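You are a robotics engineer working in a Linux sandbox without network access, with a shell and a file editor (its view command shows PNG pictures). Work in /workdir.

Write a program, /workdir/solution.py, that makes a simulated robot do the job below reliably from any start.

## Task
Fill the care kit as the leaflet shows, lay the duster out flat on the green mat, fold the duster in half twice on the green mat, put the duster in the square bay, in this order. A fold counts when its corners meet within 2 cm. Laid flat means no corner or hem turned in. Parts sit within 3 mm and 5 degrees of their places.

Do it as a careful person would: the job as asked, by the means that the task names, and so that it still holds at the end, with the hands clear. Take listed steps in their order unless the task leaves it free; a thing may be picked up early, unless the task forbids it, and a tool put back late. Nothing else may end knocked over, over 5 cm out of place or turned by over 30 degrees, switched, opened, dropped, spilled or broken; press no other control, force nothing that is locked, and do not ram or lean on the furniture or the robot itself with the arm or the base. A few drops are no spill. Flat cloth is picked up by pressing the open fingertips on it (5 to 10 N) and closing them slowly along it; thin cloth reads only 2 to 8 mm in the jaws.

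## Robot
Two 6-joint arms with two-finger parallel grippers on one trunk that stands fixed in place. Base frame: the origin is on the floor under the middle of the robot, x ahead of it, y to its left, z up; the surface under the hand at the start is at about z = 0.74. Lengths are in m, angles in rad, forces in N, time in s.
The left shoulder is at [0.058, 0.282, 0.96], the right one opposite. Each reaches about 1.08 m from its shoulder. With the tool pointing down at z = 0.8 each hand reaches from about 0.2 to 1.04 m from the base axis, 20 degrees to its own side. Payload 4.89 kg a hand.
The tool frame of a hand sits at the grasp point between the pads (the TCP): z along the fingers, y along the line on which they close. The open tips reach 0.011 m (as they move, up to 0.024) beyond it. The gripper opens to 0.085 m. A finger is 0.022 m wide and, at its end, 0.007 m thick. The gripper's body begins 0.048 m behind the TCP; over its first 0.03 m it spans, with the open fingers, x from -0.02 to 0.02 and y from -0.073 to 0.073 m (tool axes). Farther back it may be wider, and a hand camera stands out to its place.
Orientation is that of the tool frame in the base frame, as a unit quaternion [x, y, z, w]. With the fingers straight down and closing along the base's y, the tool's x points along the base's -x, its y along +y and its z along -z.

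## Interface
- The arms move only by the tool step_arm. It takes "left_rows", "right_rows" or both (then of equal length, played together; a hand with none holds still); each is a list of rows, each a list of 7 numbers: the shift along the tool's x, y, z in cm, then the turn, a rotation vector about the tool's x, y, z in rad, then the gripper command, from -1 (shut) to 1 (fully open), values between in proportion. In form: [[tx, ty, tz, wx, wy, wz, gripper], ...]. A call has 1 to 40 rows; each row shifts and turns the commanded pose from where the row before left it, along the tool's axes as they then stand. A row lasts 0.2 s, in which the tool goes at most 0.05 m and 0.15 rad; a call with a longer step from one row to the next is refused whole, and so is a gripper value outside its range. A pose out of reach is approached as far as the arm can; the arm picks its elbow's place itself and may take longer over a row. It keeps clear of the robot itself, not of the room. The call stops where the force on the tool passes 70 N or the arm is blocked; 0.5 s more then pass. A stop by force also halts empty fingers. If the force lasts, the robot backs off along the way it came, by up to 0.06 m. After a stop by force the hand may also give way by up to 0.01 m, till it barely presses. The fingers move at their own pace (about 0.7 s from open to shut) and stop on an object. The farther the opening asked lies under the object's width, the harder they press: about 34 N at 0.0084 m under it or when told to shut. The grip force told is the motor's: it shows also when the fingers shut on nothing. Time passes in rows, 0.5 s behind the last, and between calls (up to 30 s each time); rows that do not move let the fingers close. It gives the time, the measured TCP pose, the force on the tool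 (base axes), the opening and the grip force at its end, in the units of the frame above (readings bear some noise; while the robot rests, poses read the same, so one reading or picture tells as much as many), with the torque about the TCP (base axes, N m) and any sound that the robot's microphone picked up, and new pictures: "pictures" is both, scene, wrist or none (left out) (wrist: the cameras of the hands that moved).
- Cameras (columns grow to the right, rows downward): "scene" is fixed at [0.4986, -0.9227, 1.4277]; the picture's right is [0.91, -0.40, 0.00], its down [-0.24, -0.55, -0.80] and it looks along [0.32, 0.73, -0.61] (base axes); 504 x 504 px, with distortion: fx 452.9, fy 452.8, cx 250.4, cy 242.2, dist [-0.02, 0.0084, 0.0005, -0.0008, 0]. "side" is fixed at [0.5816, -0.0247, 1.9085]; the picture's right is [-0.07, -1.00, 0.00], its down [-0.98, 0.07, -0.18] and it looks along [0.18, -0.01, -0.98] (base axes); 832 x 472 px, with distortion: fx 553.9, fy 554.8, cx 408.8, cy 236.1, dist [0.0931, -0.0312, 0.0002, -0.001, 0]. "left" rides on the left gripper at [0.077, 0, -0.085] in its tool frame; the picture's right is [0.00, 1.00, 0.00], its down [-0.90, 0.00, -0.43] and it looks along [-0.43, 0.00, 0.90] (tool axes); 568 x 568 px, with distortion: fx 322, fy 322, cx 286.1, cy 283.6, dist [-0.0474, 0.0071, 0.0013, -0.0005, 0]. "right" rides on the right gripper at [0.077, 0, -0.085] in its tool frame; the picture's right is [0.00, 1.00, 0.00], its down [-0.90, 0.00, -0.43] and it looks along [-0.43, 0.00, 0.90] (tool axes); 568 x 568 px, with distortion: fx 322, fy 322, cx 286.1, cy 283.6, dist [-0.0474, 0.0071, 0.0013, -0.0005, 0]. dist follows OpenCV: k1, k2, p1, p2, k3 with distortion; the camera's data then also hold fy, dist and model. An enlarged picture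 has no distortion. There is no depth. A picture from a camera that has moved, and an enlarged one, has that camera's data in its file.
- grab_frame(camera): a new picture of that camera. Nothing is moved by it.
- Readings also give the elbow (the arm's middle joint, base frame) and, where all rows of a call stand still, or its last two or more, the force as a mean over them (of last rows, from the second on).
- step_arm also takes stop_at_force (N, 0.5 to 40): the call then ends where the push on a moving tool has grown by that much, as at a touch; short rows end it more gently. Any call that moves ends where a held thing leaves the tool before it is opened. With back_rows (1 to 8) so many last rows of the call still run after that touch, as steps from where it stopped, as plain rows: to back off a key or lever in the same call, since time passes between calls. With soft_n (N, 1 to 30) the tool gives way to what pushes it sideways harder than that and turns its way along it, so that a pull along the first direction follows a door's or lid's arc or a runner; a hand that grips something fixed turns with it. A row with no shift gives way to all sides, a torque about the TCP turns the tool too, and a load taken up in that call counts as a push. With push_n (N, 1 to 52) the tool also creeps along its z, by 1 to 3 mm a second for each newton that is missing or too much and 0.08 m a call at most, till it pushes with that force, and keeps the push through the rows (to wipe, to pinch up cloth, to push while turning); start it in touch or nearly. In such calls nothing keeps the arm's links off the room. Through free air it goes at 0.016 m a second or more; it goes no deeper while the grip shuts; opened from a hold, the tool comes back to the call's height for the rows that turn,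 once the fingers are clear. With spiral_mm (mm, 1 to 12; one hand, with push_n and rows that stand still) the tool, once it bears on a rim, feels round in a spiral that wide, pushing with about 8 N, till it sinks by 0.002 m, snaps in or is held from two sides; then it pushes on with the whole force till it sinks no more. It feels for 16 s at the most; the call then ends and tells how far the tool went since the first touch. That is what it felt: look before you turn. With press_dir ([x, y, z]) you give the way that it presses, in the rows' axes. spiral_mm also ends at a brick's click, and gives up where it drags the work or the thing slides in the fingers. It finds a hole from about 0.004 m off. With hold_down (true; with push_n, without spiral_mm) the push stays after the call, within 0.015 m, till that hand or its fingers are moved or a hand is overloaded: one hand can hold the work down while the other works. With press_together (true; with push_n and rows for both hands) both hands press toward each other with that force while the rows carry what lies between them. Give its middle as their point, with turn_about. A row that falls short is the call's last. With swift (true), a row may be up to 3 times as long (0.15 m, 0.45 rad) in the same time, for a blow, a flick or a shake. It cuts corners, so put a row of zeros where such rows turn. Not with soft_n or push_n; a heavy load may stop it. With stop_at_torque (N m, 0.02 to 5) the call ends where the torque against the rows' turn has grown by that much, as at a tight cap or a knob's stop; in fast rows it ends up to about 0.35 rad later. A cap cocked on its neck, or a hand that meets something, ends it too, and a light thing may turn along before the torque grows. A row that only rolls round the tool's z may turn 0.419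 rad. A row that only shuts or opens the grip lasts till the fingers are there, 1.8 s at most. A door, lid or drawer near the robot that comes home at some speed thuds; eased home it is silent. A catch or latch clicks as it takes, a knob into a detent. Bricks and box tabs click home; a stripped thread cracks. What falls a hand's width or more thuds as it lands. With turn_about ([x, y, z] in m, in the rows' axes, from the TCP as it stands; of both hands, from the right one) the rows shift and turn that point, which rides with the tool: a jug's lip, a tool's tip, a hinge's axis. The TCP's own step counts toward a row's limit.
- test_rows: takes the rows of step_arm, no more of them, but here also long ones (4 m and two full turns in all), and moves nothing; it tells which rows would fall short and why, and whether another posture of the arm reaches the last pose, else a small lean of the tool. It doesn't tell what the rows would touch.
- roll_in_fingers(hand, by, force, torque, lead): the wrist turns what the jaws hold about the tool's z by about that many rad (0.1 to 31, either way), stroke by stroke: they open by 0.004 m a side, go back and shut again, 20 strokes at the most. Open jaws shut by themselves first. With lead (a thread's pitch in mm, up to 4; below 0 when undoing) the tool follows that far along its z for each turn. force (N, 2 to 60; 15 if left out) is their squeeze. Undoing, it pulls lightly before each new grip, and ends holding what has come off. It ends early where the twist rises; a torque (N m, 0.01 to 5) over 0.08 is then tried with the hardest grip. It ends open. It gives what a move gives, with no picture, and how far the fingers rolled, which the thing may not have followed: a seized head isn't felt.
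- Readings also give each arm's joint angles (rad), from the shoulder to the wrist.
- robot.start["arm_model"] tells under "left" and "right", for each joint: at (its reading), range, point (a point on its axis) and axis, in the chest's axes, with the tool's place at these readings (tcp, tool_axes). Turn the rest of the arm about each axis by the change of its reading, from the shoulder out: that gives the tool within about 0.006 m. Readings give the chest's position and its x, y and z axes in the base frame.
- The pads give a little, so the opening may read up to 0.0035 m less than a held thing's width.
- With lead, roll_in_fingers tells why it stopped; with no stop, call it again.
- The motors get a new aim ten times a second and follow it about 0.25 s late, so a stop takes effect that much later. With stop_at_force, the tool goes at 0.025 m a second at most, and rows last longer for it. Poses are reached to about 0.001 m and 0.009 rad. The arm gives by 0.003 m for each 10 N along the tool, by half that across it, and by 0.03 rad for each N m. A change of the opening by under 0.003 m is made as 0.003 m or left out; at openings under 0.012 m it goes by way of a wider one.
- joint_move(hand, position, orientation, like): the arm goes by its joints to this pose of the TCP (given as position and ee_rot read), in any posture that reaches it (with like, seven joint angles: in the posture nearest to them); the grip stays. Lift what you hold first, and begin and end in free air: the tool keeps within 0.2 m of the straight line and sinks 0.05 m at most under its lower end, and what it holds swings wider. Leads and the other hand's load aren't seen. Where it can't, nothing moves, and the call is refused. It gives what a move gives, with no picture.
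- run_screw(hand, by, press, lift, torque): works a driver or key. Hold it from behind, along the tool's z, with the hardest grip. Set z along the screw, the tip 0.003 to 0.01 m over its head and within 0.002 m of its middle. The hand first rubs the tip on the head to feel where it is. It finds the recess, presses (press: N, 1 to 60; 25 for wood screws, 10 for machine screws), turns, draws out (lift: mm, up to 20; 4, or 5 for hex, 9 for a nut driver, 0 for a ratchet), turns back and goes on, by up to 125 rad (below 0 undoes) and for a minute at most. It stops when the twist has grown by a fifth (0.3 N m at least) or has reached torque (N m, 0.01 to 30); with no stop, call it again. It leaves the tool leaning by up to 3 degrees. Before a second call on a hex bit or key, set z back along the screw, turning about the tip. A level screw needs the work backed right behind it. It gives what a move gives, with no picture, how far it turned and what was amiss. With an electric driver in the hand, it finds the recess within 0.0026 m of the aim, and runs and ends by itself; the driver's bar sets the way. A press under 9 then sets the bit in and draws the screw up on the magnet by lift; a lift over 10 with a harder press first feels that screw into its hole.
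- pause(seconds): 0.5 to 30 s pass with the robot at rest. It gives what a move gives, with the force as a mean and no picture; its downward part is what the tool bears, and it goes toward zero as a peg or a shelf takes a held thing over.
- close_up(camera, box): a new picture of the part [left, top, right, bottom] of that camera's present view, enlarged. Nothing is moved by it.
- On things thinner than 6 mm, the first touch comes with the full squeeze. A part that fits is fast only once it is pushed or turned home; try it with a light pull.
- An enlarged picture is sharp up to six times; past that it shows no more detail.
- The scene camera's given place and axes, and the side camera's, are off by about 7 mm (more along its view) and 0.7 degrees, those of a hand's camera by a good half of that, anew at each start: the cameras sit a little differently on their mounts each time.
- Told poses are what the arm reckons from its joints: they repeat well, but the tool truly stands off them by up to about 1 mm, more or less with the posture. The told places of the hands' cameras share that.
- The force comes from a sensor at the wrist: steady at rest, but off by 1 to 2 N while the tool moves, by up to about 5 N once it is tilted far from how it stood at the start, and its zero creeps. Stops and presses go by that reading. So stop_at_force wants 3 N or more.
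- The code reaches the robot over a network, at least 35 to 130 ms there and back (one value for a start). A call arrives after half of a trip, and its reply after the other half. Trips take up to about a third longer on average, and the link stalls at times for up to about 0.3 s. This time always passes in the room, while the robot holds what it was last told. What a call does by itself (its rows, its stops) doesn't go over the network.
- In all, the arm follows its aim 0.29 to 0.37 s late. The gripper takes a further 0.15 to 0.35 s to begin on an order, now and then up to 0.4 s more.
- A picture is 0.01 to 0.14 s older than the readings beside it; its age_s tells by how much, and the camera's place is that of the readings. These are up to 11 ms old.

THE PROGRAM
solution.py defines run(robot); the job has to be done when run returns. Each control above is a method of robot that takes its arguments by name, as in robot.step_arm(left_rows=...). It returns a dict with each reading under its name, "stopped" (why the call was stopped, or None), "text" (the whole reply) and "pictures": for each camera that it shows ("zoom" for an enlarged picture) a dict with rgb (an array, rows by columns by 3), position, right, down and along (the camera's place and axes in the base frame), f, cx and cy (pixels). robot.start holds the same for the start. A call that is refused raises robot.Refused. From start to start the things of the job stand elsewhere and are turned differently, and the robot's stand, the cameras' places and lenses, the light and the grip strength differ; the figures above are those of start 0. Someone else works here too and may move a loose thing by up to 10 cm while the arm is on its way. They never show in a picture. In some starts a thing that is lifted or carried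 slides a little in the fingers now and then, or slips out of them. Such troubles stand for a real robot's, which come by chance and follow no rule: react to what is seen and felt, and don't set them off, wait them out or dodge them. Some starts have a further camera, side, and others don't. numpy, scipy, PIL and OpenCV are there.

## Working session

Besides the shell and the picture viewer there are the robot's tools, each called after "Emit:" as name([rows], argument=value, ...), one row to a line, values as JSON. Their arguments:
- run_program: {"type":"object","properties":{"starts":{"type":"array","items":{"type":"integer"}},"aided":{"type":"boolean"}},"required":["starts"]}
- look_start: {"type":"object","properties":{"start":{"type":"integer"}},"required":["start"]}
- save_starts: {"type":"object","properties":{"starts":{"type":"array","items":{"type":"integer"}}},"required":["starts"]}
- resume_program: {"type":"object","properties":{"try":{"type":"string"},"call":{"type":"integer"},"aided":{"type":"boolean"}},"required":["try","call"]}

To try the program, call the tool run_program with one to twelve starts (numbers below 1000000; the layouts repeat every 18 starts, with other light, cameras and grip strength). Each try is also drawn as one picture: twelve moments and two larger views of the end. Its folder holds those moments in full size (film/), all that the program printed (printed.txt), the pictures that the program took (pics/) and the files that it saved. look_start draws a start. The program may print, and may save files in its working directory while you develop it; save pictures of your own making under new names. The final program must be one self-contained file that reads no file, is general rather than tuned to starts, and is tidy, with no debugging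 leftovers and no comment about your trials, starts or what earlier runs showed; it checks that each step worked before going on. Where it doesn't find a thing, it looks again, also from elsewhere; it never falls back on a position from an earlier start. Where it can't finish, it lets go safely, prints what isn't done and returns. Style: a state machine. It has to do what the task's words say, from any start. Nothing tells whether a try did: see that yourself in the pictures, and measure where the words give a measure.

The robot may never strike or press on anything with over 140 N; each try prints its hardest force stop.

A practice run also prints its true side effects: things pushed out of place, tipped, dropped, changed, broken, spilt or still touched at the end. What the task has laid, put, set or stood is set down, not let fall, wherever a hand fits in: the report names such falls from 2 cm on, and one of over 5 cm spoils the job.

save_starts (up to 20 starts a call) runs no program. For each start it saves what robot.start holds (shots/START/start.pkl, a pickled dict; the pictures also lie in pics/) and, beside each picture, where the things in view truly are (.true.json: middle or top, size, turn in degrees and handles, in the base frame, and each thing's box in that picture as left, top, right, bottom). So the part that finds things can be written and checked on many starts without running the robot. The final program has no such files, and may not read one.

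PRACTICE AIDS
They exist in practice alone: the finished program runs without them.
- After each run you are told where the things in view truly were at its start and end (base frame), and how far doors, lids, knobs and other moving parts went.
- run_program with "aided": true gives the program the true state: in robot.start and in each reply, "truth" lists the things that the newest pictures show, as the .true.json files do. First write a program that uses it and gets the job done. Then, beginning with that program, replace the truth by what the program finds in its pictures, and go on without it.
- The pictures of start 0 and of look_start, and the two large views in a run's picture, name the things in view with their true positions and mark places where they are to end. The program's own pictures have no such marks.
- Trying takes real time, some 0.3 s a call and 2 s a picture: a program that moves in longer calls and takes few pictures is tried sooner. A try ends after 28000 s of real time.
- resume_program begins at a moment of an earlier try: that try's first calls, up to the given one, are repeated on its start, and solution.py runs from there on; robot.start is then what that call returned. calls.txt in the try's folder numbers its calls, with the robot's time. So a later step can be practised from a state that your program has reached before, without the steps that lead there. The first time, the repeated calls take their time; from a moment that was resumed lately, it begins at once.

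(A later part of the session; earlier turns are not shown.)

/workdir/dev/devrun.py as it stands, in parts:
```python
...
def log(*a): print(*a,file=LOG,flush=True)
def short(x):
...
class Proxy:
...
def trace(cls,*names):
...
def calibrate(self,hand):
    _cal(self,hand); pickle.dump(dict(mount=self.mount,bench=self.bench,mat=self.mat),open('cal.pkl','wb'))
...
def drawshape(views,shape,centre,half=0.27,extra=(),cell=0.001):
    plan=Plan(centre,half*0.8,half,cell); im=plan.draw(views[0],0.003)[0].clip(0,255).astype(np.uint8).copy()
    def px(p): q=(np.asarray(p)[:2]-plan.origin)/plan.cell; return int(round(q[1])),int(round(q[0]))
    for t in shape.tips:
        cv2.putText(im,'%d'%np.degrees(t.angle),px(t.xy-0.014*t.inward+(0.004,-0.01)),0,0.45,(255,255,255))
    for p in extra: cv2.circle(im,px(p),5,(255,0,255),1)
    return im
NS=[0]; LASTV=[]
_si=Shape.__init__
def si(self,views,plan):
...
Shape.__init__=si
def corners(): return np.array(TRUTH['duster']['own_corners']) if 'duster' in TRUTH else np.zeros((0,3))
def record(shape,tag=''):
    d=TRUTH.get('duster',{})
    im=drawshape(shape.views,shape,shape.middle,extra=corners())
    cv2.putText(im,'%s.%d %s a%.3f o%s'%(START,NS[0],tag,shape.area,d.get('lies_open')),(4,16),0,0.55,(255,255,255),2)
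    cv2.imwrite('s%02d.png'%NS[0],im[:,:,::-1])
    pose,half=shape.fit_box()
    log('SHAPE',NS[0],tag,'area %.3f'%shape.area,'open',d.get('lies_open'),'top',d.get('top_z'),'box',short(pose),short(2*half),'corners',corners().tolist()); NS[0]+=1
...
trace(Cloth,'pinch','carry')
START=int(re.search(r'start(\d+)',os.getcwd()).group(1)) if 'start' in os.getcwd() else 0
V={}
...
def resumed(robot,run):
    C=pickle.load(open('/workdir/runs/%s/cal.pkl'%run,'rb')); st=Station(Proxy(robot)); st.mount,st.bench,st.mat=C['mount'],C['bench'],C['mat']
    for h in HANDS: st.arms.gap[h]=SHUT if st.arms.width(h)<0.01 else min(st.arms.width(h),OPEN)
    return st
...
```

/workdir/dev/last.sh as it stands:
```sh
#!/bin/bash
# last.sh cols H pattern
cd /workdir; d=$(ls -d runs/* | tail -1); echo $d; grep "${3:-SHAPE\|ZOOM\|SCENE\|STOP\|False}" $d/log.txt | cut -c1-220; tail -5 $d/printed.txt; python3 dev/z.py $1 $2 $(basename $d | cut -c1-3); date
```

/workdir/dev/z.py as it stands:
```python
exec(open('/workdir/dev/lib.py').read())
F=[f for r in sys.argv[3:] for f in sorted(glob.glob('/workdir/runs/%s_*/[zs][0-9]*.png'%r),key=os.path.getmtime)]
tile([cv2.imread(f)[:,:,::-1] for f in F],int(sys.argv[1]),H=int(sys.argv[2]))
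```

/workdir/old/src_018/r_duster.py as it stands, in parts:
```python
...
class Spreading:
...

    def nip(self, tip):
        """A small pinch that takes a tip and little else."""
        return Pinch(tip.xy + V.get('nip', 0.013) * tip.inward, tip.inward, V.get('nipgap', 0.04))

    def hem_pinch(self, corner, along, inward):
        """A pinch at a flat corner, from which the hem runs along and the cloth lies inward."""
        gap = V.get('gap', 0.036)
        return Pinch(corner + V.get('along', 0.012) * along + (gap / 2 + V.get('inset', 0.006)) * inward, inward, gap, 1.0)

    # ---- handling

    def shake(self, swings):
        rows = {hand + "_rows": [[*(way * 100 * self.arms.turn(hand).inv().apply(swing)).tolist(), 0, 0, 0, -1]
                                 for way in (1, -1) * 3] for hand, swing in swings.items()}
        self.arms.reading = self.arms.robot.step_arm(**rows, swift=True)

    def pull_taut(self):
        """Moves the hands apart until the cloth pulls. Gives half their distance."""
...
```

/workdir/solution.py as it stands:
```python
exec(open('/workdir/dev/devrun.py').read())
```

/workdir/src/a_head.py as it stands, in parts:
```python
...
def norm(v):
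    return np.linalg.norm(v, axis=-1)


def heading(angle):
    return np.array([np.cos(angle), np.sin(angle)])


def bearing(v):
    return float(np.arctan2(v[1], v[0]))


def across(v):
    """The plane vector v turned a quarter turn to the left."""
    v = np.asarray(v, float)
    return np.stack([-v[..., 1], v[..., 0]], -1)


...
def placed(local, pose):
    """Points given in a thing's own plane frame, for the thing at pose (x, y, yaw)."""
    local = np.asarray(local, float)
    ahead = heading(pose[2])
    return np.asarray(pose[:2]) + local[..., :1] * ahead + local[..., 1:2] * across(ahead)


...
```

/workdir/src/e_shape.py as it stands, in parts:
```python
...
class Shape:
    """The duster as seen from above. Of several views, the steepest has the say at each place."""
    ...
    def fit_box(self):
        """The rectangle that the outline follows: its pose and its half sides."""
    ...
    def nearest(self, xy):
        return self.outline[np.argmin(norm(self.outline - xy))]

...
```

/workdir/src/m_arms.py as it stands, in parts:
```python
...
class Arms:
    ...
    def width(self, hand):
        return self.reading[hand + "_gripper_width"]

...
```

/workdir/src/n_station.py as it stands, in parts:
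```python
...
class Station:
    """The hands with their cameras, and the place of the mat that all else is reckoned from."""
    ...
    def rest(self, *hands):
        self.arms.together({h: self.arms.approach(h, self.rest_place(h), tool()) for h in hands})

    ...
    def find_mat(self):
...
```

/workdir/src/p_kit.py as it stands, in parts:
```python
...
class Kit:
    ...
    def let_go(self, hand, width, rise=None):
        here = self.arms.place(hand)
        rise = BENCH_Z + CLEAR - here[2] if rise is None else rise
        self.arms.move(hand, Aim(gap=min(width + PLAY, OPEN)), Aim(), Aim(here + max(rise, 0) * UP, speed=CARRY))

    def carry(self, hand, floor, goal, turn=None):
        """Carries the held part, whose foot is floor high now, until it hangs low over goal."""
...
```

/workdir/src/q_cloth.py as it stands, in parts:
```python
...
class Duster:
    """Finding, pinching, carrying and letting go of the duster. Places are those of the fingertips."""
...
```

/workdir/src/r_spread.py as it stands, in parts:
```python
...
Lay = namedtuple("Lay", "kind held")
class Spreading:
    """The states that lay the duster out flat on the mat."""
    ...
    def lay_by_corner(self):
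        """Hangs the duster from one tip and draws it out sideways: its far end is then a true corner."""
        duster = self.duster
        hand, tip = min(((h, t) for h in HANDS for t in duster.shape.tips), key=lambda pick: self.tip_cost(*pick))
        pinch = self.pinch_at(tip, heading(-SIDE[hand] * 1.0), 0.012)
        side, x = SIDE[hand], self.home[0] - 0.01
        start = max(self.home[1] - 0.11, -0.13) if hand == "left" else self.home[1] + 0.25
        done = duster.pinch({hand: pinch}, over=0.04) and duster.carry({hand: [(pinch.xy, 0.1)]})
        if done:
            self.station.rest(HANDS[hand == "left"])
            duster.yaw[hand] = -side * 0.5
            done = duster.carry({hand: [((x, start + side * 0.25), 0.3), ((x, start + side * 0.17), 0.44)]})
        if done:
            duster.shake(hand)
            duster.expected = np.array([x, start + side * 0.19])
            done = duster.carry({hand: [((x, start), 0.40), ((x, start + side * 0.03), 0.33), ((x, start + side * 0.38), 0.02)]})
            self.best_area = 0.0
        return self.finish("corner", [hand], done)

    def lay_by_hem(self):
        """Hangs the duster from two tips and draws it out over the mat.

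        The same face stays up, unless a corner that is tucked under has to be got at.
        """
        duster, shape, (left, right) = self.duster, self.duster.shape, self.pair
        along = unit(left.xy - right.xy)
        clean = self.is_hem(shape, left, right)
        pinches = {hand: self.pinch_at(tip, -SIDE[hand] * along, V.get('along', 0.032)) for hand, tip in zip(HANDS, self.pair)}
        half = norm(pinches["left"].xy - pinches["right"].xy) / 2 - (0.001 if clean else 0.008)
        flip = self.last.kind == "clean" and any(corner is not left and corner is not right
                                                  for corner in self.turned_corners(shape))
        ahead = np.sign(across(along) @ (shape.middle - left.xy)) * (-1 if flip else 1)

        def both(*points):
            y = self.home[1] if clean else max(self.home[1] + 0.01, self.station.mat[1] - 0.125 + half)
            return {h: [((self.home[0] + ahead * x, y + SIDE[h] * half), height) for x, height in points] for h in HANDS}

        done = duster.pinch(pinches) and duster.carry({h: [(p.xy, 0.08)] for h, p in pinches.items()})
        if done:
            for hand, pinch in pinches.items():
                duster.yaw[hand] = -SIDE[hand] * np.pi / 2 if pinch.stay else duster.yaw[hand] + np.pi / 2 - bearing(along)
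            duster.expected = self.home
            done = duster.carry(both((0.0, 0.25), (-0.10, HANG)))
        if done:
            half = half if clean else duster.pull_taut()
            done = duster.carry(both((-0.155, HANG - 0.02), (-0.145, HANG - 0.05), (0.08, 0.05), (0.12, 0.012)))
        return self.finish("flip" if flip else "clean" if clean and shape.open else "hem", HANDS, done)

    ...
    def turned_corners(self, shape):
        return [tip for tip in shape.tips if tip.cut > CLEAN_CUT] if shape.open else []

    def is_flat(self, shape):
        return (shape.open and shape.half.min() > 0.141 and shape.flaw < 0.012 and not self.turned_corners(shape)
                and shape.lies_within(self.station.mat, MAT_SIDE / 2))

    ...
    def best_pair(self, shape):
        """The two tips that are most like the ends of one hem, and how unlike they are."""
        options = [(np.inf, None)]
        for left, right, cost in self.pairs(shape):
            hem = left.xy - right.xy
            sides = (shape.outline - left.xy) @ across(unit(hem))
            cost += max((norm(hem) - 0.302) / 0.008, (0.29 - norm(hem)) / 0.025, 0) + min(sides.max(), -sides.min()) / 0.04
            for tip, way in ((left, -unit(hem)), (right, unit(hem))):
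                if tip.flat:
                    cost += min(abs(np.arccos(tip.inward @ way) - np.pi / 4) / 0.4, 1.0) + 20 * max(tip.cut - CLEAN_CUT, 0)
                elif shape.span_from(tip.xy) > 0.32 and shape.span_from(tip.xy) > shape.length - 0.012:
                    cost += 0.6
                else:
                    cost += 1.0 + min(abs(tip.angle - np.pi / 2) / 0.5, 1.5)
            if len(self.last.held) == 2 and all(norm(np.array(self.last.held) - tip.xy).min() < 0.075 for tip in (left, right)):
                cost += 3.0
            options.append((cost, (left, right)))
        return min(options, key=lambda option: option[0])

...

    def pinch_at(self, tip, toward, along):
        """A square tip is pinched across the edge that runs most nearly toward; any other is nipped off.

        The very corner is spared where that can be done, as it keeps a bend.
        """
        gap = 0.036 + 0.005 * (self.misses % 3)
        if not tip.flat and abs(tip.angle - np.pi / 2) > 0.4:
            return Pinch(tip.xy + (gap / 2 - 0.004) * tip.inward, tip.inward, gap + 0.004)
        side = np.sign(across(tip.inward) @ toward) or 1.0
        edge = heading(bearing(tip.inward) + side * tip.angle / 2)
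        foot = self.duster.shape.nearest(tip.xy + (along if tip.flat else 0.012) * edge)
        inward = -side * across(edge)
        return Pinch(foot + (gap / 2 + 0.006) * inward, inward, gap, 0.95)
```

View /workdir/dev/m.png

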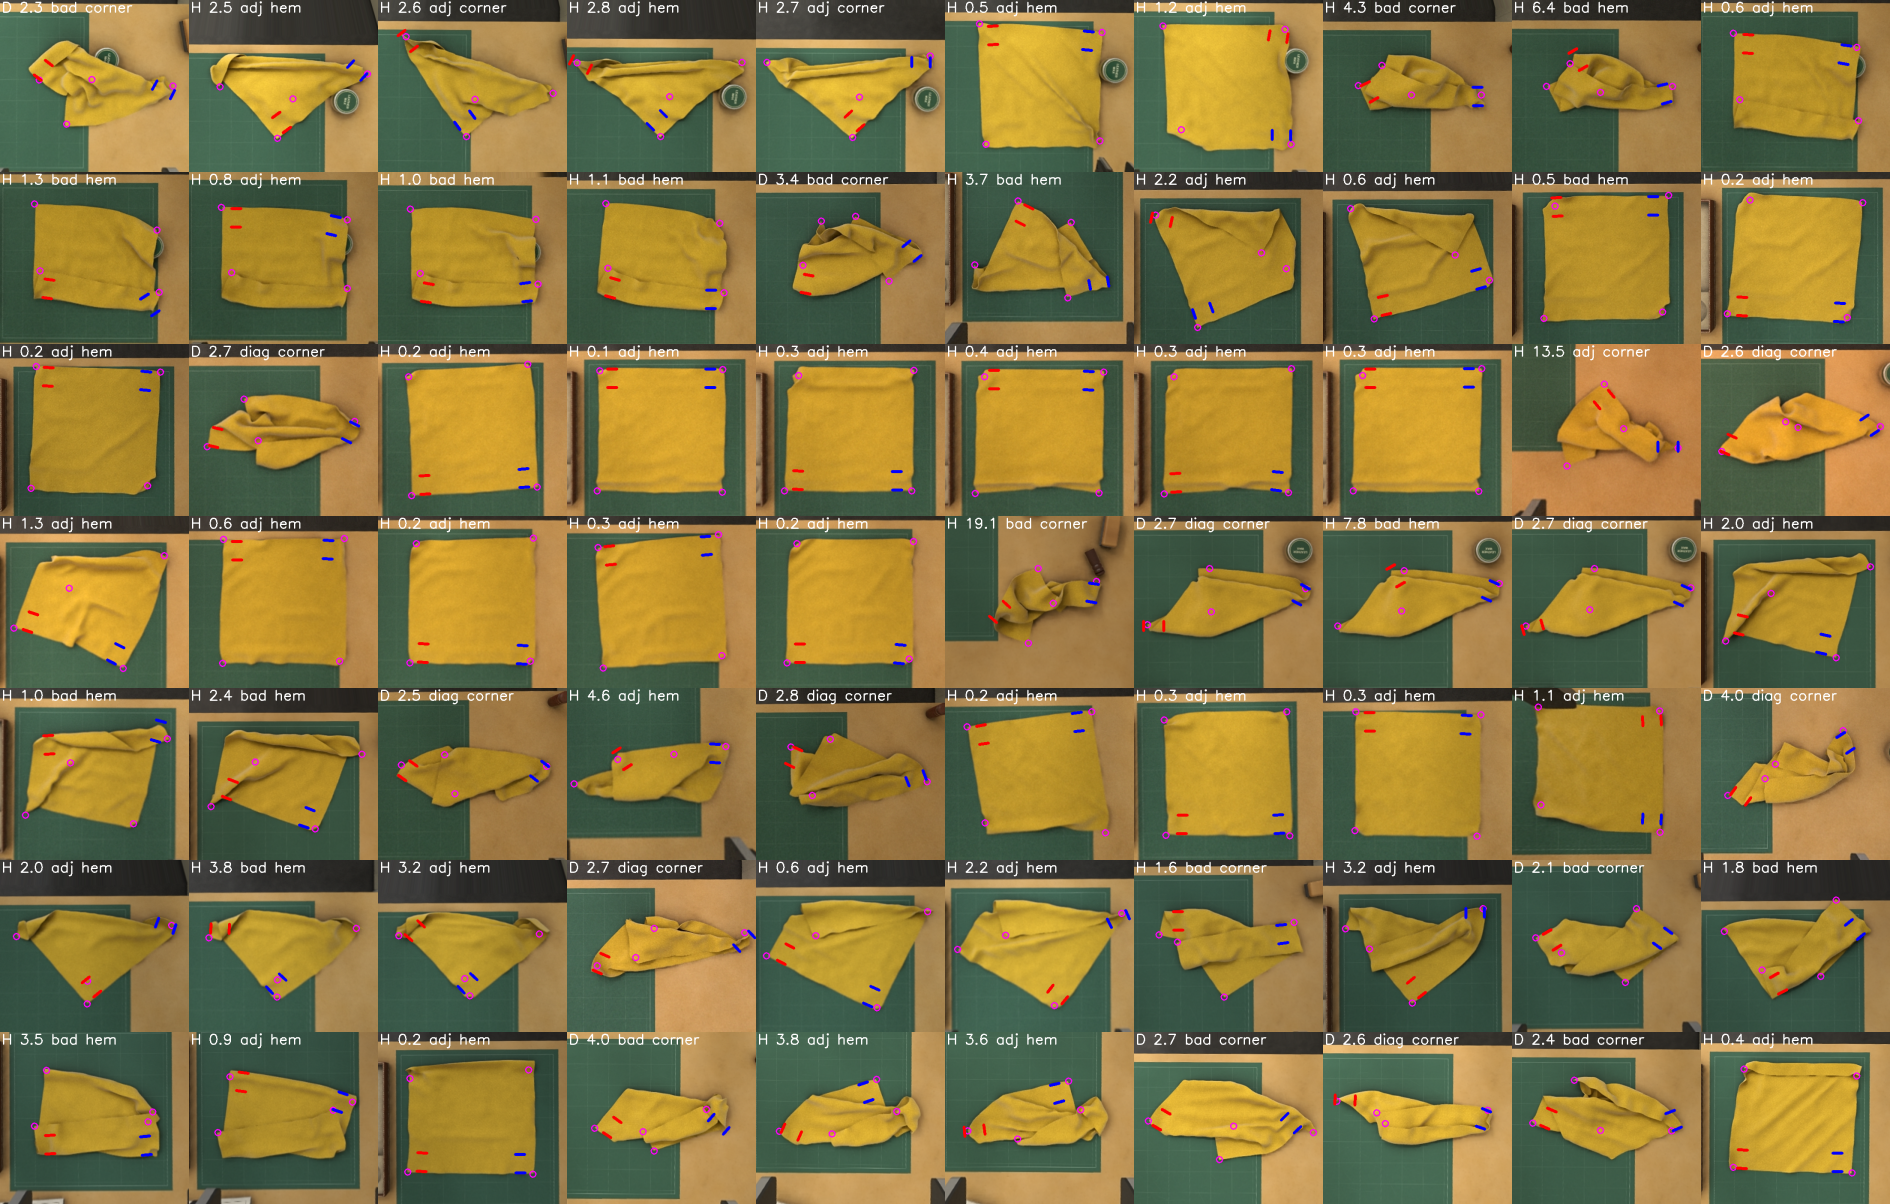

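```bash
cd /workdir; python3 - <<'EOF'
s=open('src/r_spread.py').read()
s=s.replace("pinch = self.pinch_at(tip, heading(-SIDE[hand] * 1.0), 0.012)","pinch = self.hem_pinch(tip, heading(-SIDE[hand])) if tip.flat else self.nip(tip)")
s=s.replace("""        pinches = {hand: self.pinch_at(tip, -SIDE[hand] * along, V.get('along', 0.032)) for hand, tip in zip(HANDS, self.pair)}
""","""        pinches = {hand: self.hem_pinch(tip, -SIDE[hand] * along) if abs(tip.angle - np.pi / 2) < 0.4 else self.nip(tip)
                   for hand, tip in zip(HANDS, self.pair)}
""")
s=s.replace("""        flip = self.last.kind == "clean" and any(corner is not left and corner is not right
                                                  for corner in self.turned_corners(shape))
""","""        flip = bool(self.tucked_corners(shape))
""")
s=s.replace("""    def is_flat(self""","""    def tucked_corners(self, shape):
        \"\"\"Corners that neither hanging free nor brushing has turned back.\"\"\"
        return [tip for tip in self.turned_corners(shape) if self.last.kind == "clean" and not self.was_held(tip)]

    def was_held(self, tip):
        return any(norm(xy - tip.xy) < 0.08 for xy in self.last.held)

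    def is_flat(self""")
s=s.replace("""            if len(self.last.held) == 2 and all(norm(np.array(self.last.held) - tip.xy).min() < 0.075 for tip in (left, right)):
                cost += 3.0
""","""            if self.was_held(left) and self.was_held(right):
                cost += -3.0 if self.tucked_corners(shape) else 3.0
""")
a=s.index("    def pinch_at")
s=s[:a]+'''    def nip(self, tip):
        """A small pinch that takes a tip and little else."""
        more = 0.005 * (self.misses % 3)
        return Pinch(tip.xy + (0.014 + more) * tip.inward, tip.inward, 0.04 + more)

    def hem_pinch(self, tip, toward):
        """A pinch across that edge of a square tip which runs most nearly toward.

        On the open duster it spares the very corner, which would keep a bend.
        """
        shape, gap = self.duster.shape, 0.036 + 0.005 * (self.misses % 3)
        side = np.sign(across(tip.inward) @ toward) or 1.0
        edge = heading(bearing(tip.inward) + side * tip.angle / 2)
        foot = shape.nearest(tip.xy + (V.get('along', 0.034) if shape.open else 0.014) * edge)
        inward = -side * across(edge)
        return Pinch(foot + (gap / 2 + 0.006) * inward, inward, gap, 0.95)
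'''
open('src/r_spread.py','w').write(s)
EOF
cat > src/s_fold.py <<'EOF'


# ---------------------------------------------------------------- folding and packing the duster

class Folding:
    """The states that fold the flat duster twice and lay it in the bay.

    Each fold is made as with a towel: the cloth is pinched on the crease and raised until its
    halves hang together, then drawn out over the mat.
    """

    def __init__(self, duster, kit, spreading):
        self.duster, self.kit, self.spreading, self.station = duster, kit, spreading, duster.station
        self.then = None

    # ---- states

    def fold_once(self):
        duster, shape = self.duster, self.duster.shape
        ahead = heading(shape.pose[2])
        pinches = {}
        for hand in HANDS:
            outward = SIDE[hand] * across(ahead)
            ends = [tip.xy for tip in shape.tips if (tip.xy - shape.middle) @ outward > 0]
            pinches[hand] = Pinch(shape.nearest(np.mean(ends, 0)) - 0.014 * outward, ahead, V.get('gap1', 0.04))
        half = norm(pinches["left"].xy - pinches["right"].xy) / 2
        if duster.pinch(pinches) and duster.carry({h: [(p.xy, 0.15)] for h, p in pinches.items()}, speed=0.06):
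            duster.yaw = {hand: -SIDE[hand] * np.pi / 2 for hand in HANDS}
            home = self.spreading.home
            duster.carry({h: [(home + (x, SIDE[h] * half), height) for x, height in ((0.09, 0.145), (-0.09, 0.012))]
                          for h in HANDS}, speed=0.08)
        duster.let_go(HANDS, 0.02)
        duster.find()
        return self.fold_again

    def fold_again(self):
        duster, shape, home = self.duster, self.duster.shape, self.spreading.home
        ahead = heading(shape.pose[2])
        if V.get('one'):
            offsets = {"right": 0.0}
        else:
            near, far = HANDS if self.station.mat[1] < 0 else HANDS[::-1]
            offsets = {near: 0.016 - shape.half[0], far: shape.half[0] - 0.022}
            duster.lean[near] = V.get('lean', 0.4)
        pinches = {h: Pinch(shape.pose[:2] + offset * ahead, across(ahead), V.get('gap2', 0.04)) for h, offset in offsets.items()}
        if duster.pinch(pinches) and duster.carry({h: [(p.xy, 0.15)] for h, p in pinches.items()}, speed=0.06):
            duster.yaw = {h: yaw - shape.pose[2] for h, yaw in duster.yaw.items()}
            duster.carry({h: [(home + (offset - 0.02, y), height) for y, height in ((0.11, 0.145), (-0.07, 0.012))]
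                          for h, offset in offsets.items()}, speed=0.08)
        duster.let_go(list(pinches), 0.02, floor=0.007)
        duster.find()
        return self.pack

    def pack(self):
        duster, shape, tray = self.duster, self.duster.shape, self.kit.tray
        left, gap = across(heading(shape.pose[2])), V.get('gap3', 0.036)
        foot = shape.nearest(shape.pose[:2] - shape.half[1] * left)
        pinch = Pinch(foot + (gap / 2 + V.get('inset3', 0.006)) * left, left, gap, 0.95)
        self.station.rest("left")
        if duster.pinch({"right": pinch}, over=0.035) and duster.carry({"right": [(pinch.xy, 0.19)]}, speed=0.06):
            duster.yaw["right"] += tray[2] - shape.pose[2]
            way = [(placed(BAY_MIDDLE + (0.0, y), tray), height) for y, height in ((0.12, 0.17), (-0.06, 0.025))]
            duster.carry({"right": way}, speed=0.08)
            duster.expected = placed(BAY_MIDDLE, tray)
        duster.let_go(["right"], 0.024, floor=0.012)
        duster.find()
        return self.then
EOF
cat > src/y_run.py <<'EOF'


# ---------------------------------------------------------------- the state machine

def run(robot):
    station = Station(robot)
    duster = Duster(station)
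    spreading = Spreading(duster)
    kit = Kit(station, spreading.survey)
    folding = Folding(duster, kit, spreading)
    spreading.then = folding.fold_once

    def prepare():
        station.find_mat()
        for hand in HANDS:
            station.calibrate(hand)
        return kit.find_part

    state = prepare
    try:
        while state is not None:
            state = state()
    except (Trouble, robot.Refused) as trouble:
        print("Not done:", trouble)
    station.rest(*HANDS)
EOF
python3 - <<'EOF'
s=open('/workdir/dev/devrun.py').read()
a=s.index("_si=Shape.__init__"); b=s.index("def corners()")
s=s[:a]+s[b:]
s=s.replace("""        cv2.putText(im,'%d'%np.degrees(t.angle),px(t.xy-0.014*t.inward+(0.004,-0.01)),0,0.45,(255,255,255))
""","""        if t.flat: cv2.putText(im,'%.0f'%(t.cut*1000),px(t.xy-0.014*t.inward+(0.006,-0.01)),0,0.6,(255,255,255),2)
""")
a=s.index("    pose,half=shape.fit_box()"); b=s.index("START=int")
s=s[:a]+"""    K=corners(); D=[round(1000*norm(K[i]-K[j])) for i,j in ((0,1),(2,3),(0,3),(1,2),(0,2),(1,3))] if len(K) else ''
    log('SHAPE',NS[0],tag,'area %.3f'%shape.area,'open',d.get('lies_open'),'top',d.get('top_z'),'box',short(shape.pose),np.round(2000*shape.half).tolist(),'flaw %.0f'%(1000*shape.flaw),'cuts',[round(1000*t.cut) for t in shape.tips if t.flat],'D',D,'corners',K.tolist()); NS[0]+=1
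_find=Duster.find
def find(self):
    shape=_find(self); record(shape); return shape
Duster.find=find
_lac=Duster.look_at_corners
def lac(self):
    shape=_lac(self); NS[0]-=1; record(shape,'c'); return shape
Duster.look_at_corners=lac
trace(Spreading,'survey','lay_by_corner','lay_by_hem','best_pair','diagonal','finish','brush_corners')
trace(Duster,'pinch','carry','pull_taut')
trace(Folding,'fold_once','fold_again','pack')
"""+s[b:]
s=s.replace("NZ=[0]","""def job(robot,run):
    st=resumed(robot,run); du=Duster(st); sp=Spreading(du); kit=Kit(st,sp.survey); kit.waiting=[]; kit.tray=np.array([0.78,round(st.mat[1],2)-0.31,0.0])
    fo=Folding(du,kit,sp); sp.then=fo.fold_once; du.expected=sp.home
    return st,du,sp,fo
def play(state):
    while state is not None: state=state()
NZ=[0]""")
open('/workdir/dev/devrun.py','w').write(s)
EOF
cat > dev/exp.py <<'EOF'
def run(robot):
    st,du,sp,fo=job(robot,'018_start21')
    sp.last=Lay('clean',[np.array([0.885,0.16]),np.array([0.885,-0.1])]); V['rounds']=7
    try: play(sp.survey)
    except Trouble as t: print(t)
EOF
cat > dev/check.py <<'EOF'
import os; os.makedirs('/tmp/chk_start0',exist_ok=True); os.chdir('/tmp/chk_start0'); exec(open('/workdir/dev/devrun.py').read()); print('ok')
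EOF
python3 dev/check.py
```

```text
ok
```

Emit:
resume_program(try="018_start21", call=124, aided=true)

```text
start 21: the program ran to its end; ended at 662 s after 132 calls; force stops 0; side effects: none; picture: runs/026_start21/film.png
truly, at the start (base frame, m): wax tin middle [0.725, 0.244, 0.753], turned -62.0 degrees; horsehair brush middle [0.645, 0.254, 0.756], turned 6.0 degrees; balm bottle middle [0.671, 0.442, 0.779], turned -17.0 degrees; edge slicker middle [0.757, 0.354, 0.771], turned 117.0 degrees; duster middle [0.907, 0.333, 0.762], its own corners [[0.869, 0.446, 0.741], [0.887, 0.329, 0.741], [0.985, 0.302, 0.742], [0.839, 0.326, 0.741]], 18% lying open; green mat top [0.79, 0.04, 0.74], turned -90.0 degrees; square bay top [0.738, -0.27, 0.745], turned -90.0 degrees; care kit tray middle [0.78, -0.27, 0.751], turned -90.0 degrees
truly, at the end (base frame, m): wax tin middle [0.619, 0.656, 0.753], turned 19.0 degrees; horsehair brush middle [0.69, 0.659, 0.756], turned -180.0 degrees; balm bottle middle [0.76, 0.659, 0.779], turned 73.0 degrees; edge slicker middle [0.831, 0.658, 0.771], turned -153.0 degrees; duster middle [0.731, -0.241, 0.76], its own corners [[0.809, -0.242, 0.746], [0.776, -0.227, 0.746], [0.675, -0.119, 0.741], [0.717, -0.115, 0.753]], 32% lying open; green mat top [0.79, 0.04, 0.74], turned -90.0 degrees; square bay top [0.737, -0.27, 0.745], turned -90.0 degrees; care kit tray middle [0.78, -0.27, 0.751], turned -90.0 degrees; care kit leaflet middle [1.107, -0.275, 0.873], turned -80.0 degrees; door lever middle [0.389, 0.822, 1.021], turned to -0.0 degrees (shut 0.0, open 40.0)
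truly, parts that move: door lever turns from 0 (shut) to 40 (open) degrees: -0 at the start, -0 to -0 on the way, -0 at the end
```

```bash
cd /workdir; dev/last.sh 5 300 'SHAPE\|ZOOM\|STOP\|False\|^survey\|^finish'
```

```text
runs/026_start21
SHAPE 0  area 0.960 open 0.98 top 0.752 box [0.7643, 0.0331, -0.0104] [289.0, 296.0] flaw 6 cuts [13, 7, 1, 4] D [278, 293, 286, 270, 414, 383] corners [[0.622, 0.183, 0.741], [0.638, -0.095, 0.741], [0.907, -0.117, 0.74
SHAPE 0 c area 0.958 open 0.98 top 0.752 box [0.7643, 0.0329, -0.0169] [289.0, 296.0] flaw 5 cuts [13, 3, 1, 3] D [278, 293, 286, 270, 414, 383] corners [[0.622, 0.183, 0.741], [0.638, -0.095, 0.741], [0.907, -0.117, 0.7
survey() -> brush_corners
SHAPE 1  area 0.963 open 0.98 top 0.752 box [0.7646, 0.0332, -0.0114] [290.0, 297.0] flaw 5 cuts [13, 6, 1, 3] D [278, 293, 286, 270, 414, 383] corners [[0.622, 0.183, 0.741], [0.638, -0.095, 0.741], [0.907, -0.117, 0.74
SHAPE 1 c area 0.958 open 0.98 top 0.752 box [0.7643, 0.0329, -0.017] [289.0, 296.0] flaw 5 cuts [13, 3, 1, 2] D [278, 293, 286, 270, 414, 383] corners [[0.622, 0.183, 0.741], [0.638, -0.095, 0.741], [0.907, -0.117, 0.74
survey() -> lay_by_hem
   #38 t=414/154 let_go<finish<lay_by_hem {'stop_at_force': 3} l[0.6455, 0.1393, 0.7742] F[-0.8, 0.1, 1.0] w2.4 r[0.645, -0.0811, 0.7744] F[0.0, -0.8, -0.2] w1.9 STOP stopped in row 3 (left hand): the force on the tool c
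finish(flip,(left,right),True) -> survey
SHAPE 2  area 0.886 open 0.9 top 0.757 box [0.7546, 0.0411, 0.043] [265.0, 298.0] flaw 3 cuts [3, 11, 3, 5] D [281, 285, 230, 224, 378, 347] corners [[0.88, 0.193, 0.745], [0.877, -0.088, 0.752], [0.654, -0.11, 0.754], [
SHAPE 2 c area 0.881 open 0.9 top 0.757 box [0.7544, 0.0408, 0.0379] [264.0, 298.0] flaw 4 cuts [2, 12, 4, 6] D [281, 285, 230, 224, 378, 347] corners [[0.88, 0.193, 0.745], [0.877, -0.088, 0.752], [0.654, -0.11, 0.754],
survey() -> brush_corners
SHAPE 3  area 0.885 open 0.9 top 0.757 box [0.7545, 0.0411, 0.0426] [265.0, 297.0] flaw 4 cuts [3, 2, 3, 6] D [288, 285, 230, 231, 378, 357] corners [[0.88, 0.193, 0.745], [0.885, -0.095, 0.753], [0.654, -0.11, 0.754], [
SHAPE 3 c area 0.883 open 0.9 top 0.757 box [0.7544, 0.0408, 0.0372] [264.0, 298.0] flaw 4 cuts [2, 8, 4, 6] D [288, 285, 230, 231, 378, 357] corners [[0.88, 0.193, 0.745], [0.885, -0.095, 0.753], [0.654, -0.11, 0.754], 
survey() -> lay_by_hem
finish(clean,(left,right),True) -> survey
SHAPE 4  area 0.952 open 0.96 top 0.754 box [0.7746, 0.0262, 0.0076] [285.0, 296.0] flaw 3 cuts [4, 8, 0, 3] D [280, 295, 289, 284, 413, 398] corners [[0.922, 0.17, 0.75], [0.915, -0.11, 0.754], [0.632, -0.124, 0.741], [
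SHAPE 4 c area 0.947 open 0.96 top 0.754 box [0.7745, 0.0255, 0.0029] [285.0, 296.0] flaw 3 cuts [2, 8, 1, 2] D [280, 295, 289, 284, 413, 398] corners [[0.922, 0.17, 0.75], [0.915, -0.11, 0.754], [0.632, -0.124, 0.741], 
survey() -> fold_once
SHAPE 5  area 0.500 open 0.5 top 0.756 box [0.7322, 0.0293, -0.0187] [147.0, 299.0] flaw 2 cuts [1, 6, 1, 0] D [281, 293, 9, 20, 292, 282] corners [[0.808, 0.172, 0.752], [0.796, -0.109, 0.756], [0.802, -0.12, 0.741], [0
SHAPE 6  area 0.274 open 0.27 top 0.768 box [0.7398, 0.0233, 0.0666] [150.0, 162.0] flaw 4 cuts [3, 1, 15, 4] D [25, 34, 38, 22, 42, 38] corners [[0.814, 0.091, 0.752], [0.798, 0.076, 0.741], [0.776, 0.078, 0.741], [0.78
   #128 t=656/815 let_go<pack<play {'stop_at_force': 3} r[0.7379, -0.3296, 0.7788] F[-0.2, -1.3, 1.5] w2.4 STOP stopped in row 3 (right hand): the force on the tool changed by as much as was asked; the 
SHAPE 7  area 0.326 open 0.32 top 0.798 box [0.7239, -0.2385, 0.24] [117.0, 234.0] flaw 40 cuts [7] D [36, 44, 157, 148, 182, 127] corners [[0.809, -0.242, 0.746], [0.776, -0.227, 0.746], [0.675, -0.119, 0.741], [0.717, 
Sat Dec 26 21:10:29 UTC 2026
```

View /workdir/dev/m.png

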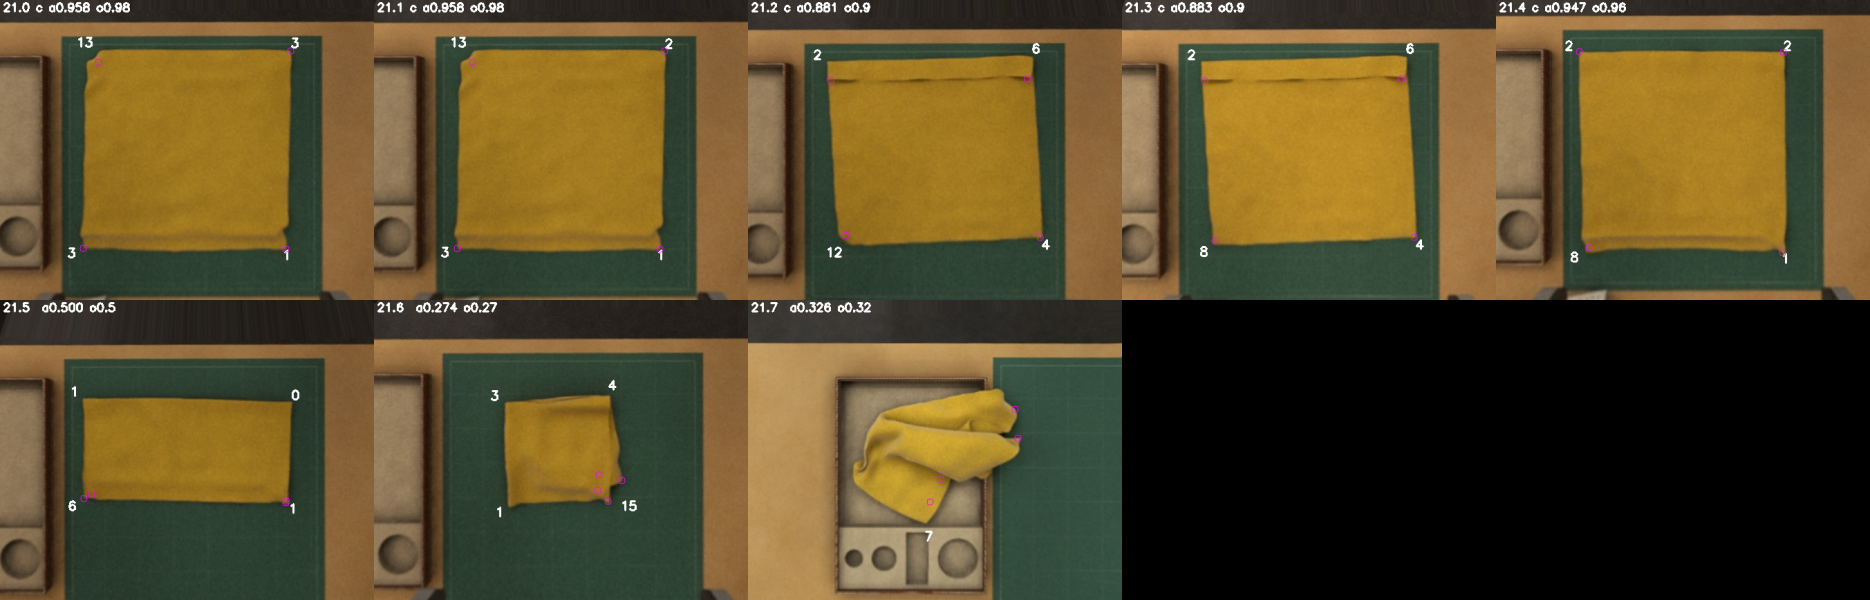

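```bash
cd /workdir; awk '/survey\(\) -> fold_once/{f=1} f' runs/026_start21/log.txt | grep -v 'look<\|pic\|rest<' | cut -c1-330; tail -5 runs/026_start21/calls.txt; ls runs/026_start21/film
```

```text
survey() -> fold_once
   #96 t=558/452 pinch<fold_once  l[0.7762, 0.1597, 0.7823] F[-0.3, 0.8, 0.6] w40.0 r[0.7767, -0.1088, 0.785] F[0.0, -1.3, 0.8] w40.3 
   #97 t=560/456 pinch<fold_once {'stop_at_force': 4} l[0.7775, 0.1596, 0.7662] F[-0.8, 0.2, 0.2] w40.0 r[0.7754, -0.1081, 0.766] F[0.3, -0.7, -0.2] w40.3 
   #98 t=561/461 pinch<fold_once {'push_n': 8} l[0.7778, 0.1596, 0.7638] F[-1.7, 0.7, 7.7] w40.0 r[0.7757, -0.1079, 0.7636] F[-1.7, -1.0, 7.9] w40.8 
   #99 t=570/493 pinch<fold_once {'push_n': 8} l[0.7786, 0.1594, 0.7655] F[-1.7, 0.9, 8.8] w2.4 r[0.7776, -0.1087, 0.7653] F[0.2, -1.7, 8.0] w2.9 
pinch({left:([0.7769, 0.1595],[1.0, 0.0029],0.04,0),right:([0.7757, -0.1085],[1.0, 0.0029],0.04,0)}) -> True
   #100 t=573/507 carry<fold_once  l[0.7769, 0.1599, 0.9112] F[-0.5, 0.4, -0.7] w2.4 r[0.7764, -0.1086, 0.9104] F[0.4, 0.0, -0.4] w2.9 
carry({left:(([0.7769, 0.1595],0.15)),right:(([0.7757, -0.1085],0.15))}) -> True
   #101 t=577/536 carry<fold_once  l[0.6735, 0.1636, 0.7774] F[-0.7, -0.2, 0.0] w2.4 r[0.6744, -0.104, 0.7764] F[0.1, -0.7, -0.4] w2.9 
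carry({left:(([0.8547, 0.1637],0.145),([0.6747, 0.1637],0.012)),right:(([0.8547, -0.1043],0.145),([0.6747, -0.1043],0.012))}) -> True
   #102 t=579/545 let_go<fold_once<play {'stop_at_force': 3} l[0.6736, 0.1637, 0.7682] F[-0.9, 0.7, 1.1] w2.4 r[0.6742, -0.1041, 0.7689] F[-0.6, -0.5, 0.1] w2.9 
   #103 t=580/554 let_go<fold_once<play  l[0.6736, 0.1637, 0.7677] F[-0.9, 0.8, 0.3] w19.5 r[0.6741, -0.104, 0.7689] F[-0.2, -0.8, 0.5] w19.5 
   #104 t=582/564 let_go<fold_once<play  l[0.6733, 0.1636, 0.8384] F[-0.4, 0.5, 0.2] w19.5 r[0.6744, -0.1049, 0.8387] F[-0.4, 0.2, -0.3] w19.5 
SHAPE 5  area 0.500 open 0.5 top 0.756 box [0.7322, 0.0293, -0.0187] [147.0, 299.0] flaw 2 cuts [1, 6, 1, 0] D [281, 293, 9, 20, 292, 282] corners [[0.808, 0.172, 0.752], [0.796, -0.109, 0.756], [0.802, -0.12, 0.741], [0.806, 0.173, 0.743]]
fold_once() -> fold_again
   #109 t=599/590 pinch<fold_again  l[0.7839, 0.0282, 0.7831] F[-0.4, -0.1, 0.5] w40.3 r[0.6672, 0.0291, 0.7854] F[0.7, -1.1, -0.3] w40.8 
   #110 t=601/596 pinch<fold_again {'stop_at_force': 4} l[0.7839, 0.0284, 0.7659] F[-0.4, 0.5, 0.8] w40.8 r[0.6656, 0.0307, 0.7688] F[0.9, -0.8, -0.3] w40.8 
   #111 t=602/601 pinch<fold_again {'push_n': 8} l[0.7841, 0.0285, 0.7646] F[-1.9, 1.4, 7.8] w40.8 r[0.6676, 0.0315, 0.7664] F[-1.0, -0.9, 7.3] w40.8 
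   #112 t=610/642 pinch<fold_again {'push_n': 8} l[0.7849, 0.0294, 0.7663] F[-0.9, 1.0, 8.8] w2.9 r[0.6684, 0.0317, 0.7678] F[0.1, -1.1, 8.2] w4.0 
pinch({right:([0.6745, 0.0303],[0.0187, 0.9998],0.04,0),left:([0.7839, 0.0283],[0.0187, 0.9998],0.04,0)}) -> True
   #113 t=614/665 carry<fold_again  l[0.7838, 0.0287, 0.91] F[-0.9, 0.8, 0.2] w2.4 r[0.6647, 0.0306, 0.9116] F[1.7, -1.9, -1.1] w3.5 
carry({right:(([0.6745, 0.0303],0.15)),left:(([0.7839, 0.0283],0.15))}) -> True
   #114 t=619/701 carry<fold_again  l[0.7961, -0.0401, 0.7763] F[-1.4, 0.6, 0.4] w2.9 r[0.6771, -0.0414, 0.7788] F[0.9, -0.9, 0.1] w3.5 
carry({right:(([0.687, 0.1397],0.145),([0.687, -0.0403],0.012)),left:(([0.7964, 0.1397],0.145),([0.7964, -0.0403],0.012))}) -> True
   #115 t=620/709 let_go<fold_again<play {'stop_at_force': 3} l[0.7958, -0.0406, 0.7716] F[-1.1, 1.2, 0.6] w2.9 r[0.6769, -0.0411, 0.7737] F[1.3, -0.5, 1.2] w4.0 
   #116 t=621/716 let_go<fold_again<play  l[0.7958, -0.0406, 0.7716] F[-0.6, 0.9, 0.4] w19.5 r[0.6768, -0.0411, 0.7737] F[1.0, -0.3, 0.3] w20.0 
   #117 t=623/723 let_go<fold_again<play  l[0.7961, -0.0411, 0.8413] F[-0.3, 0.7, -0.1] w19.5 r[0.6773, -0.0416, 0.8431] F[1.2, -0.8, -0.7] w20.0 
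SHAPE 6  area 0.274 open 0.27 top 0.768 box [0.7398, 0.0233, 0.0666] [150.0, 162.0] flaw 4 cuts [3, 1, 15, 4] D [25, 34, 38, 22, 42, 38] corners [[0.814, 0.091, 0.752], [0.798, 0.076, 0.741], [0.776, 0.078, 0.741], [0.784, 0.111, 0.741]]
fold_again() -> pack
   #122 t=639/747 pinch<pack  r[0.7438, -0.0353, 0.7974] F[-0.2, -1.8, 0.4] w36.0 
   #123 t=641/759 pinch<pack {'stop_at_force': 4} r[0.744, -0.0357, 0.7676] F[0.4, -0.9, 0.3] w36.0 
   #124 t=642/770 pinch<pack {'push_n': 8} r[0.7442, -0.0349, 0.7657] F[-0.4, -0.4, 9.0] w36.5 
   #125 t=646/792 pinch<pack {'push_n': 8} r[0.7432, -0.0239, 0.7681] F[-1.5, -2.3, 8.4] w6.4 
pinch({right:([0.7438, -0.0346],[-0.0665, 0.9978],0.036,0.95)}) -> True
   #126 t=650/803 carry<pack  r[0.7436, -0.0344, 0.951] F[-0.3, -0.7, -1.2] w2.4 
carry({right:(([0.7438, -0.0346],0.19))}) -> True
   #127 t=655/811 carry<pack  r[0.7376, -0.3297, 0.7881] F[-0.3, -0.2, -0.4] w2.4 
carry({right:(([0.738, -0.15],0.17),([0.738, -0.33],0.025))}) -> True
   #128 t=656/815 let_go<pack<play {'stop_at_force': 3} r[0.7379, -0.3296, 0.7788] F[-0.2, -1.3, 1.5] w2.4 STOP stopped in row 3 (right hand): the force on the tool changed by as much as was asked; the 
   #129 t=658/821 let_go<pack<play  r[0.7379, -0.3297, 0.7784] F[-0.4, -0.7, -0.4] w24.3 
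   #130 t=660/825 let_go<pack<play  r[0.7375, -0.3294, 0.8486] F[-0.5, -0.6, -1.0] w24.3 
SHAPE 7  area 0.326 open 0.32 top 0.798 box [0.7239, -0.2385, 0.24] [117.0, 234.0] flaw 40 cuts [7] D [36, 44, 157, 148, 182, 127] corners [[0.809, -0.242, 0.746], [0.776, -0.227, 0.746], [0.675, -0.119, 0.741], [0.717, -0.115, 0.753]]
pack() -> None
252 656.4 s step_arm
253 657.9 s step_arm
254 659.8 s step_arm
255 662.3 s step_arm
256 662.4 s grab_frame
00_322s.png
01_344s.png
02_362s.png
03_406s.png
04_428s.png
05_452s.png
06_477s.png
07_508s.png
08_537s.png
09_601s.png
10_635s.png
11_662s.png
```

View /workdir/runs/026_start21/film.png

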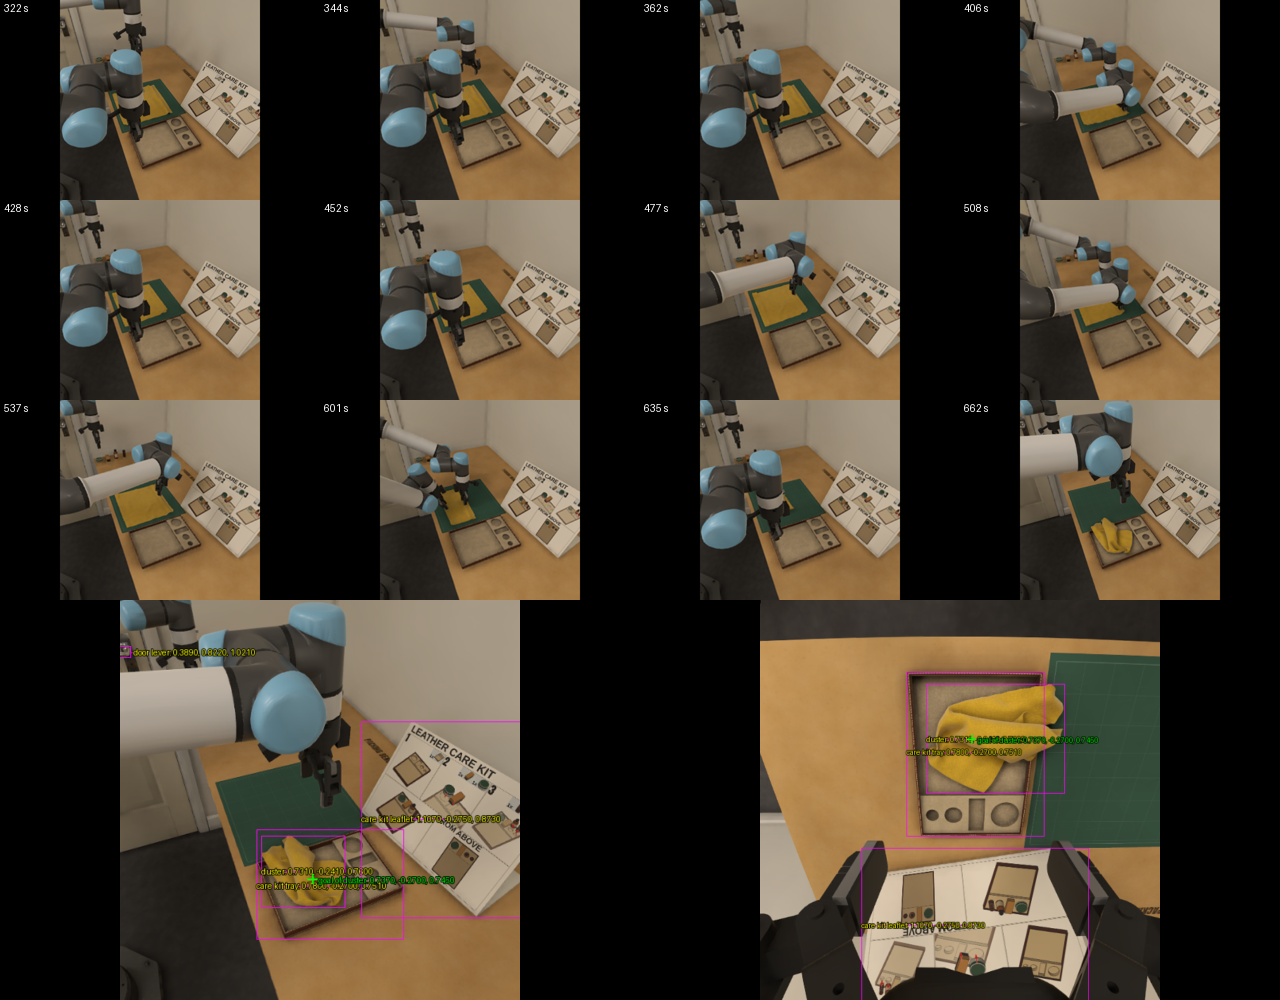

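```bash
cd /workdir; sed -n '214,232p' runs/026_start21/calls.txt; cp runs/018_start21/cal.pkl runs/026_start21/
cat > dev/exp.py <<'EOF'
def run(robot):
    st,du,sp,fo=job(robot,'018_start21'); A=st.arms
    ey=np.array([0.,1.])
    for push,gaps,x in ((20,(0.04,0.07),0.785),(8,(0.07,0.055),0.735)):
        V['push']=push
        P={h:Pinch(np.array([x,0.03+SIDE[h]*0.085]),ey,g) for h,g in zip(HANDS,gaps)}
        for h in HANDS:
            p={h:P[h]}
            du.pinch(p); du.carry({h:[(P[h].xy,0.03)]},speed=0.05); log('RESULT',push,P[h].gap,x,A.width(h))
            du.let_go([h],P[h].gap)
        du.find()
EOF
```

```text
214 542.0 s step_arm
215 544.9 s step_arm
216 545.0 s grab_frame
217 548.8 s step_arm
218 548.9 s grab_frame
219 553.8 s step_arm
220 557.8 s step_arm
221 559.5 s step_arm
222 560.6 s step_arm
223 569.5 s step_arm
224 572.8 s step_arm
225 577.3 s step_arm
226 578.6 s step_arm
227 580.2 s step_arm
228 582.1 s step_arm
229 585.6 s step_arm
230 589.3 s step_arm
231 589.4 s grab_frame
232 592.7 s step_arm
```

Emit:
resume_program(try="026_start21", call=230, aided=true)

```text
start 21: the program ran to its end; ended at 682 s after 40 calls; force stops 0; side effects: none; picture: runs/027_start21/film.png
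truly, at the start (base frame, m): wax tin middle [0.725, 0.244, 0.753], turned -62.0 degrees; horsehair brush middle [0.645, 0.254, 0.756], turned 6.0 degrees; balm bottle middle [0.671, 0.442, 0.779], turned -17.0 degrees; edge slicker middle [0.757, 0.354, 0.771], turned 117.0 degrees; duster middle [0.907, 0.333, 0.762], its own corners [[0.869, 0.446, 0.741], [0.887, 0.329, 0.741], [0.985, 0.302, 0.742], [0.839, 0.326, 0.741]], 18% lying open; green mat top [0.79, 0.04, 0.74], turned -90.0 degrees; square bay top [0.738, -0.27, 0.745], turned -90.0 degrees; care kit tray middle [0.78, -0.27, 0.751], turned -90.0 degrees
truly, at the end (base frame, m): wax tin middle [0.619, 0.656, 0.753], turned 19.0 degrees; horsehair brush middle [0.69, 0.659, 0.756], turned -180.0 degrees; balm bottle middle [0.76, 0.659, 0.779], turned 73.0 degrees; edge slicker middle [0.831, 0.658, 0.771], turned -153.0 degrees; duster middle [0.747, 0.03, 0.746], its own corners [[0.815, 0.153, 0.751], [0.792, -0.096, 0.757], [0.811, -0.11, 0.741], [0.818, 0.151, 0.742]], 45% lying open; green mat top [0.79, 0.04, 0.74], turned -90.0 degrees; square bay top [0.738, -0.27, 0.745], turned -90.0 degrees; care kit tray middle [0.78, -0.27, 0.751], turned -90.0 degrees
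truly, parts that move: door lever turns from 0 (shut) to 40 (open) degrees: -0 at the start, -0 to -0 on the way, -0 at the end
```

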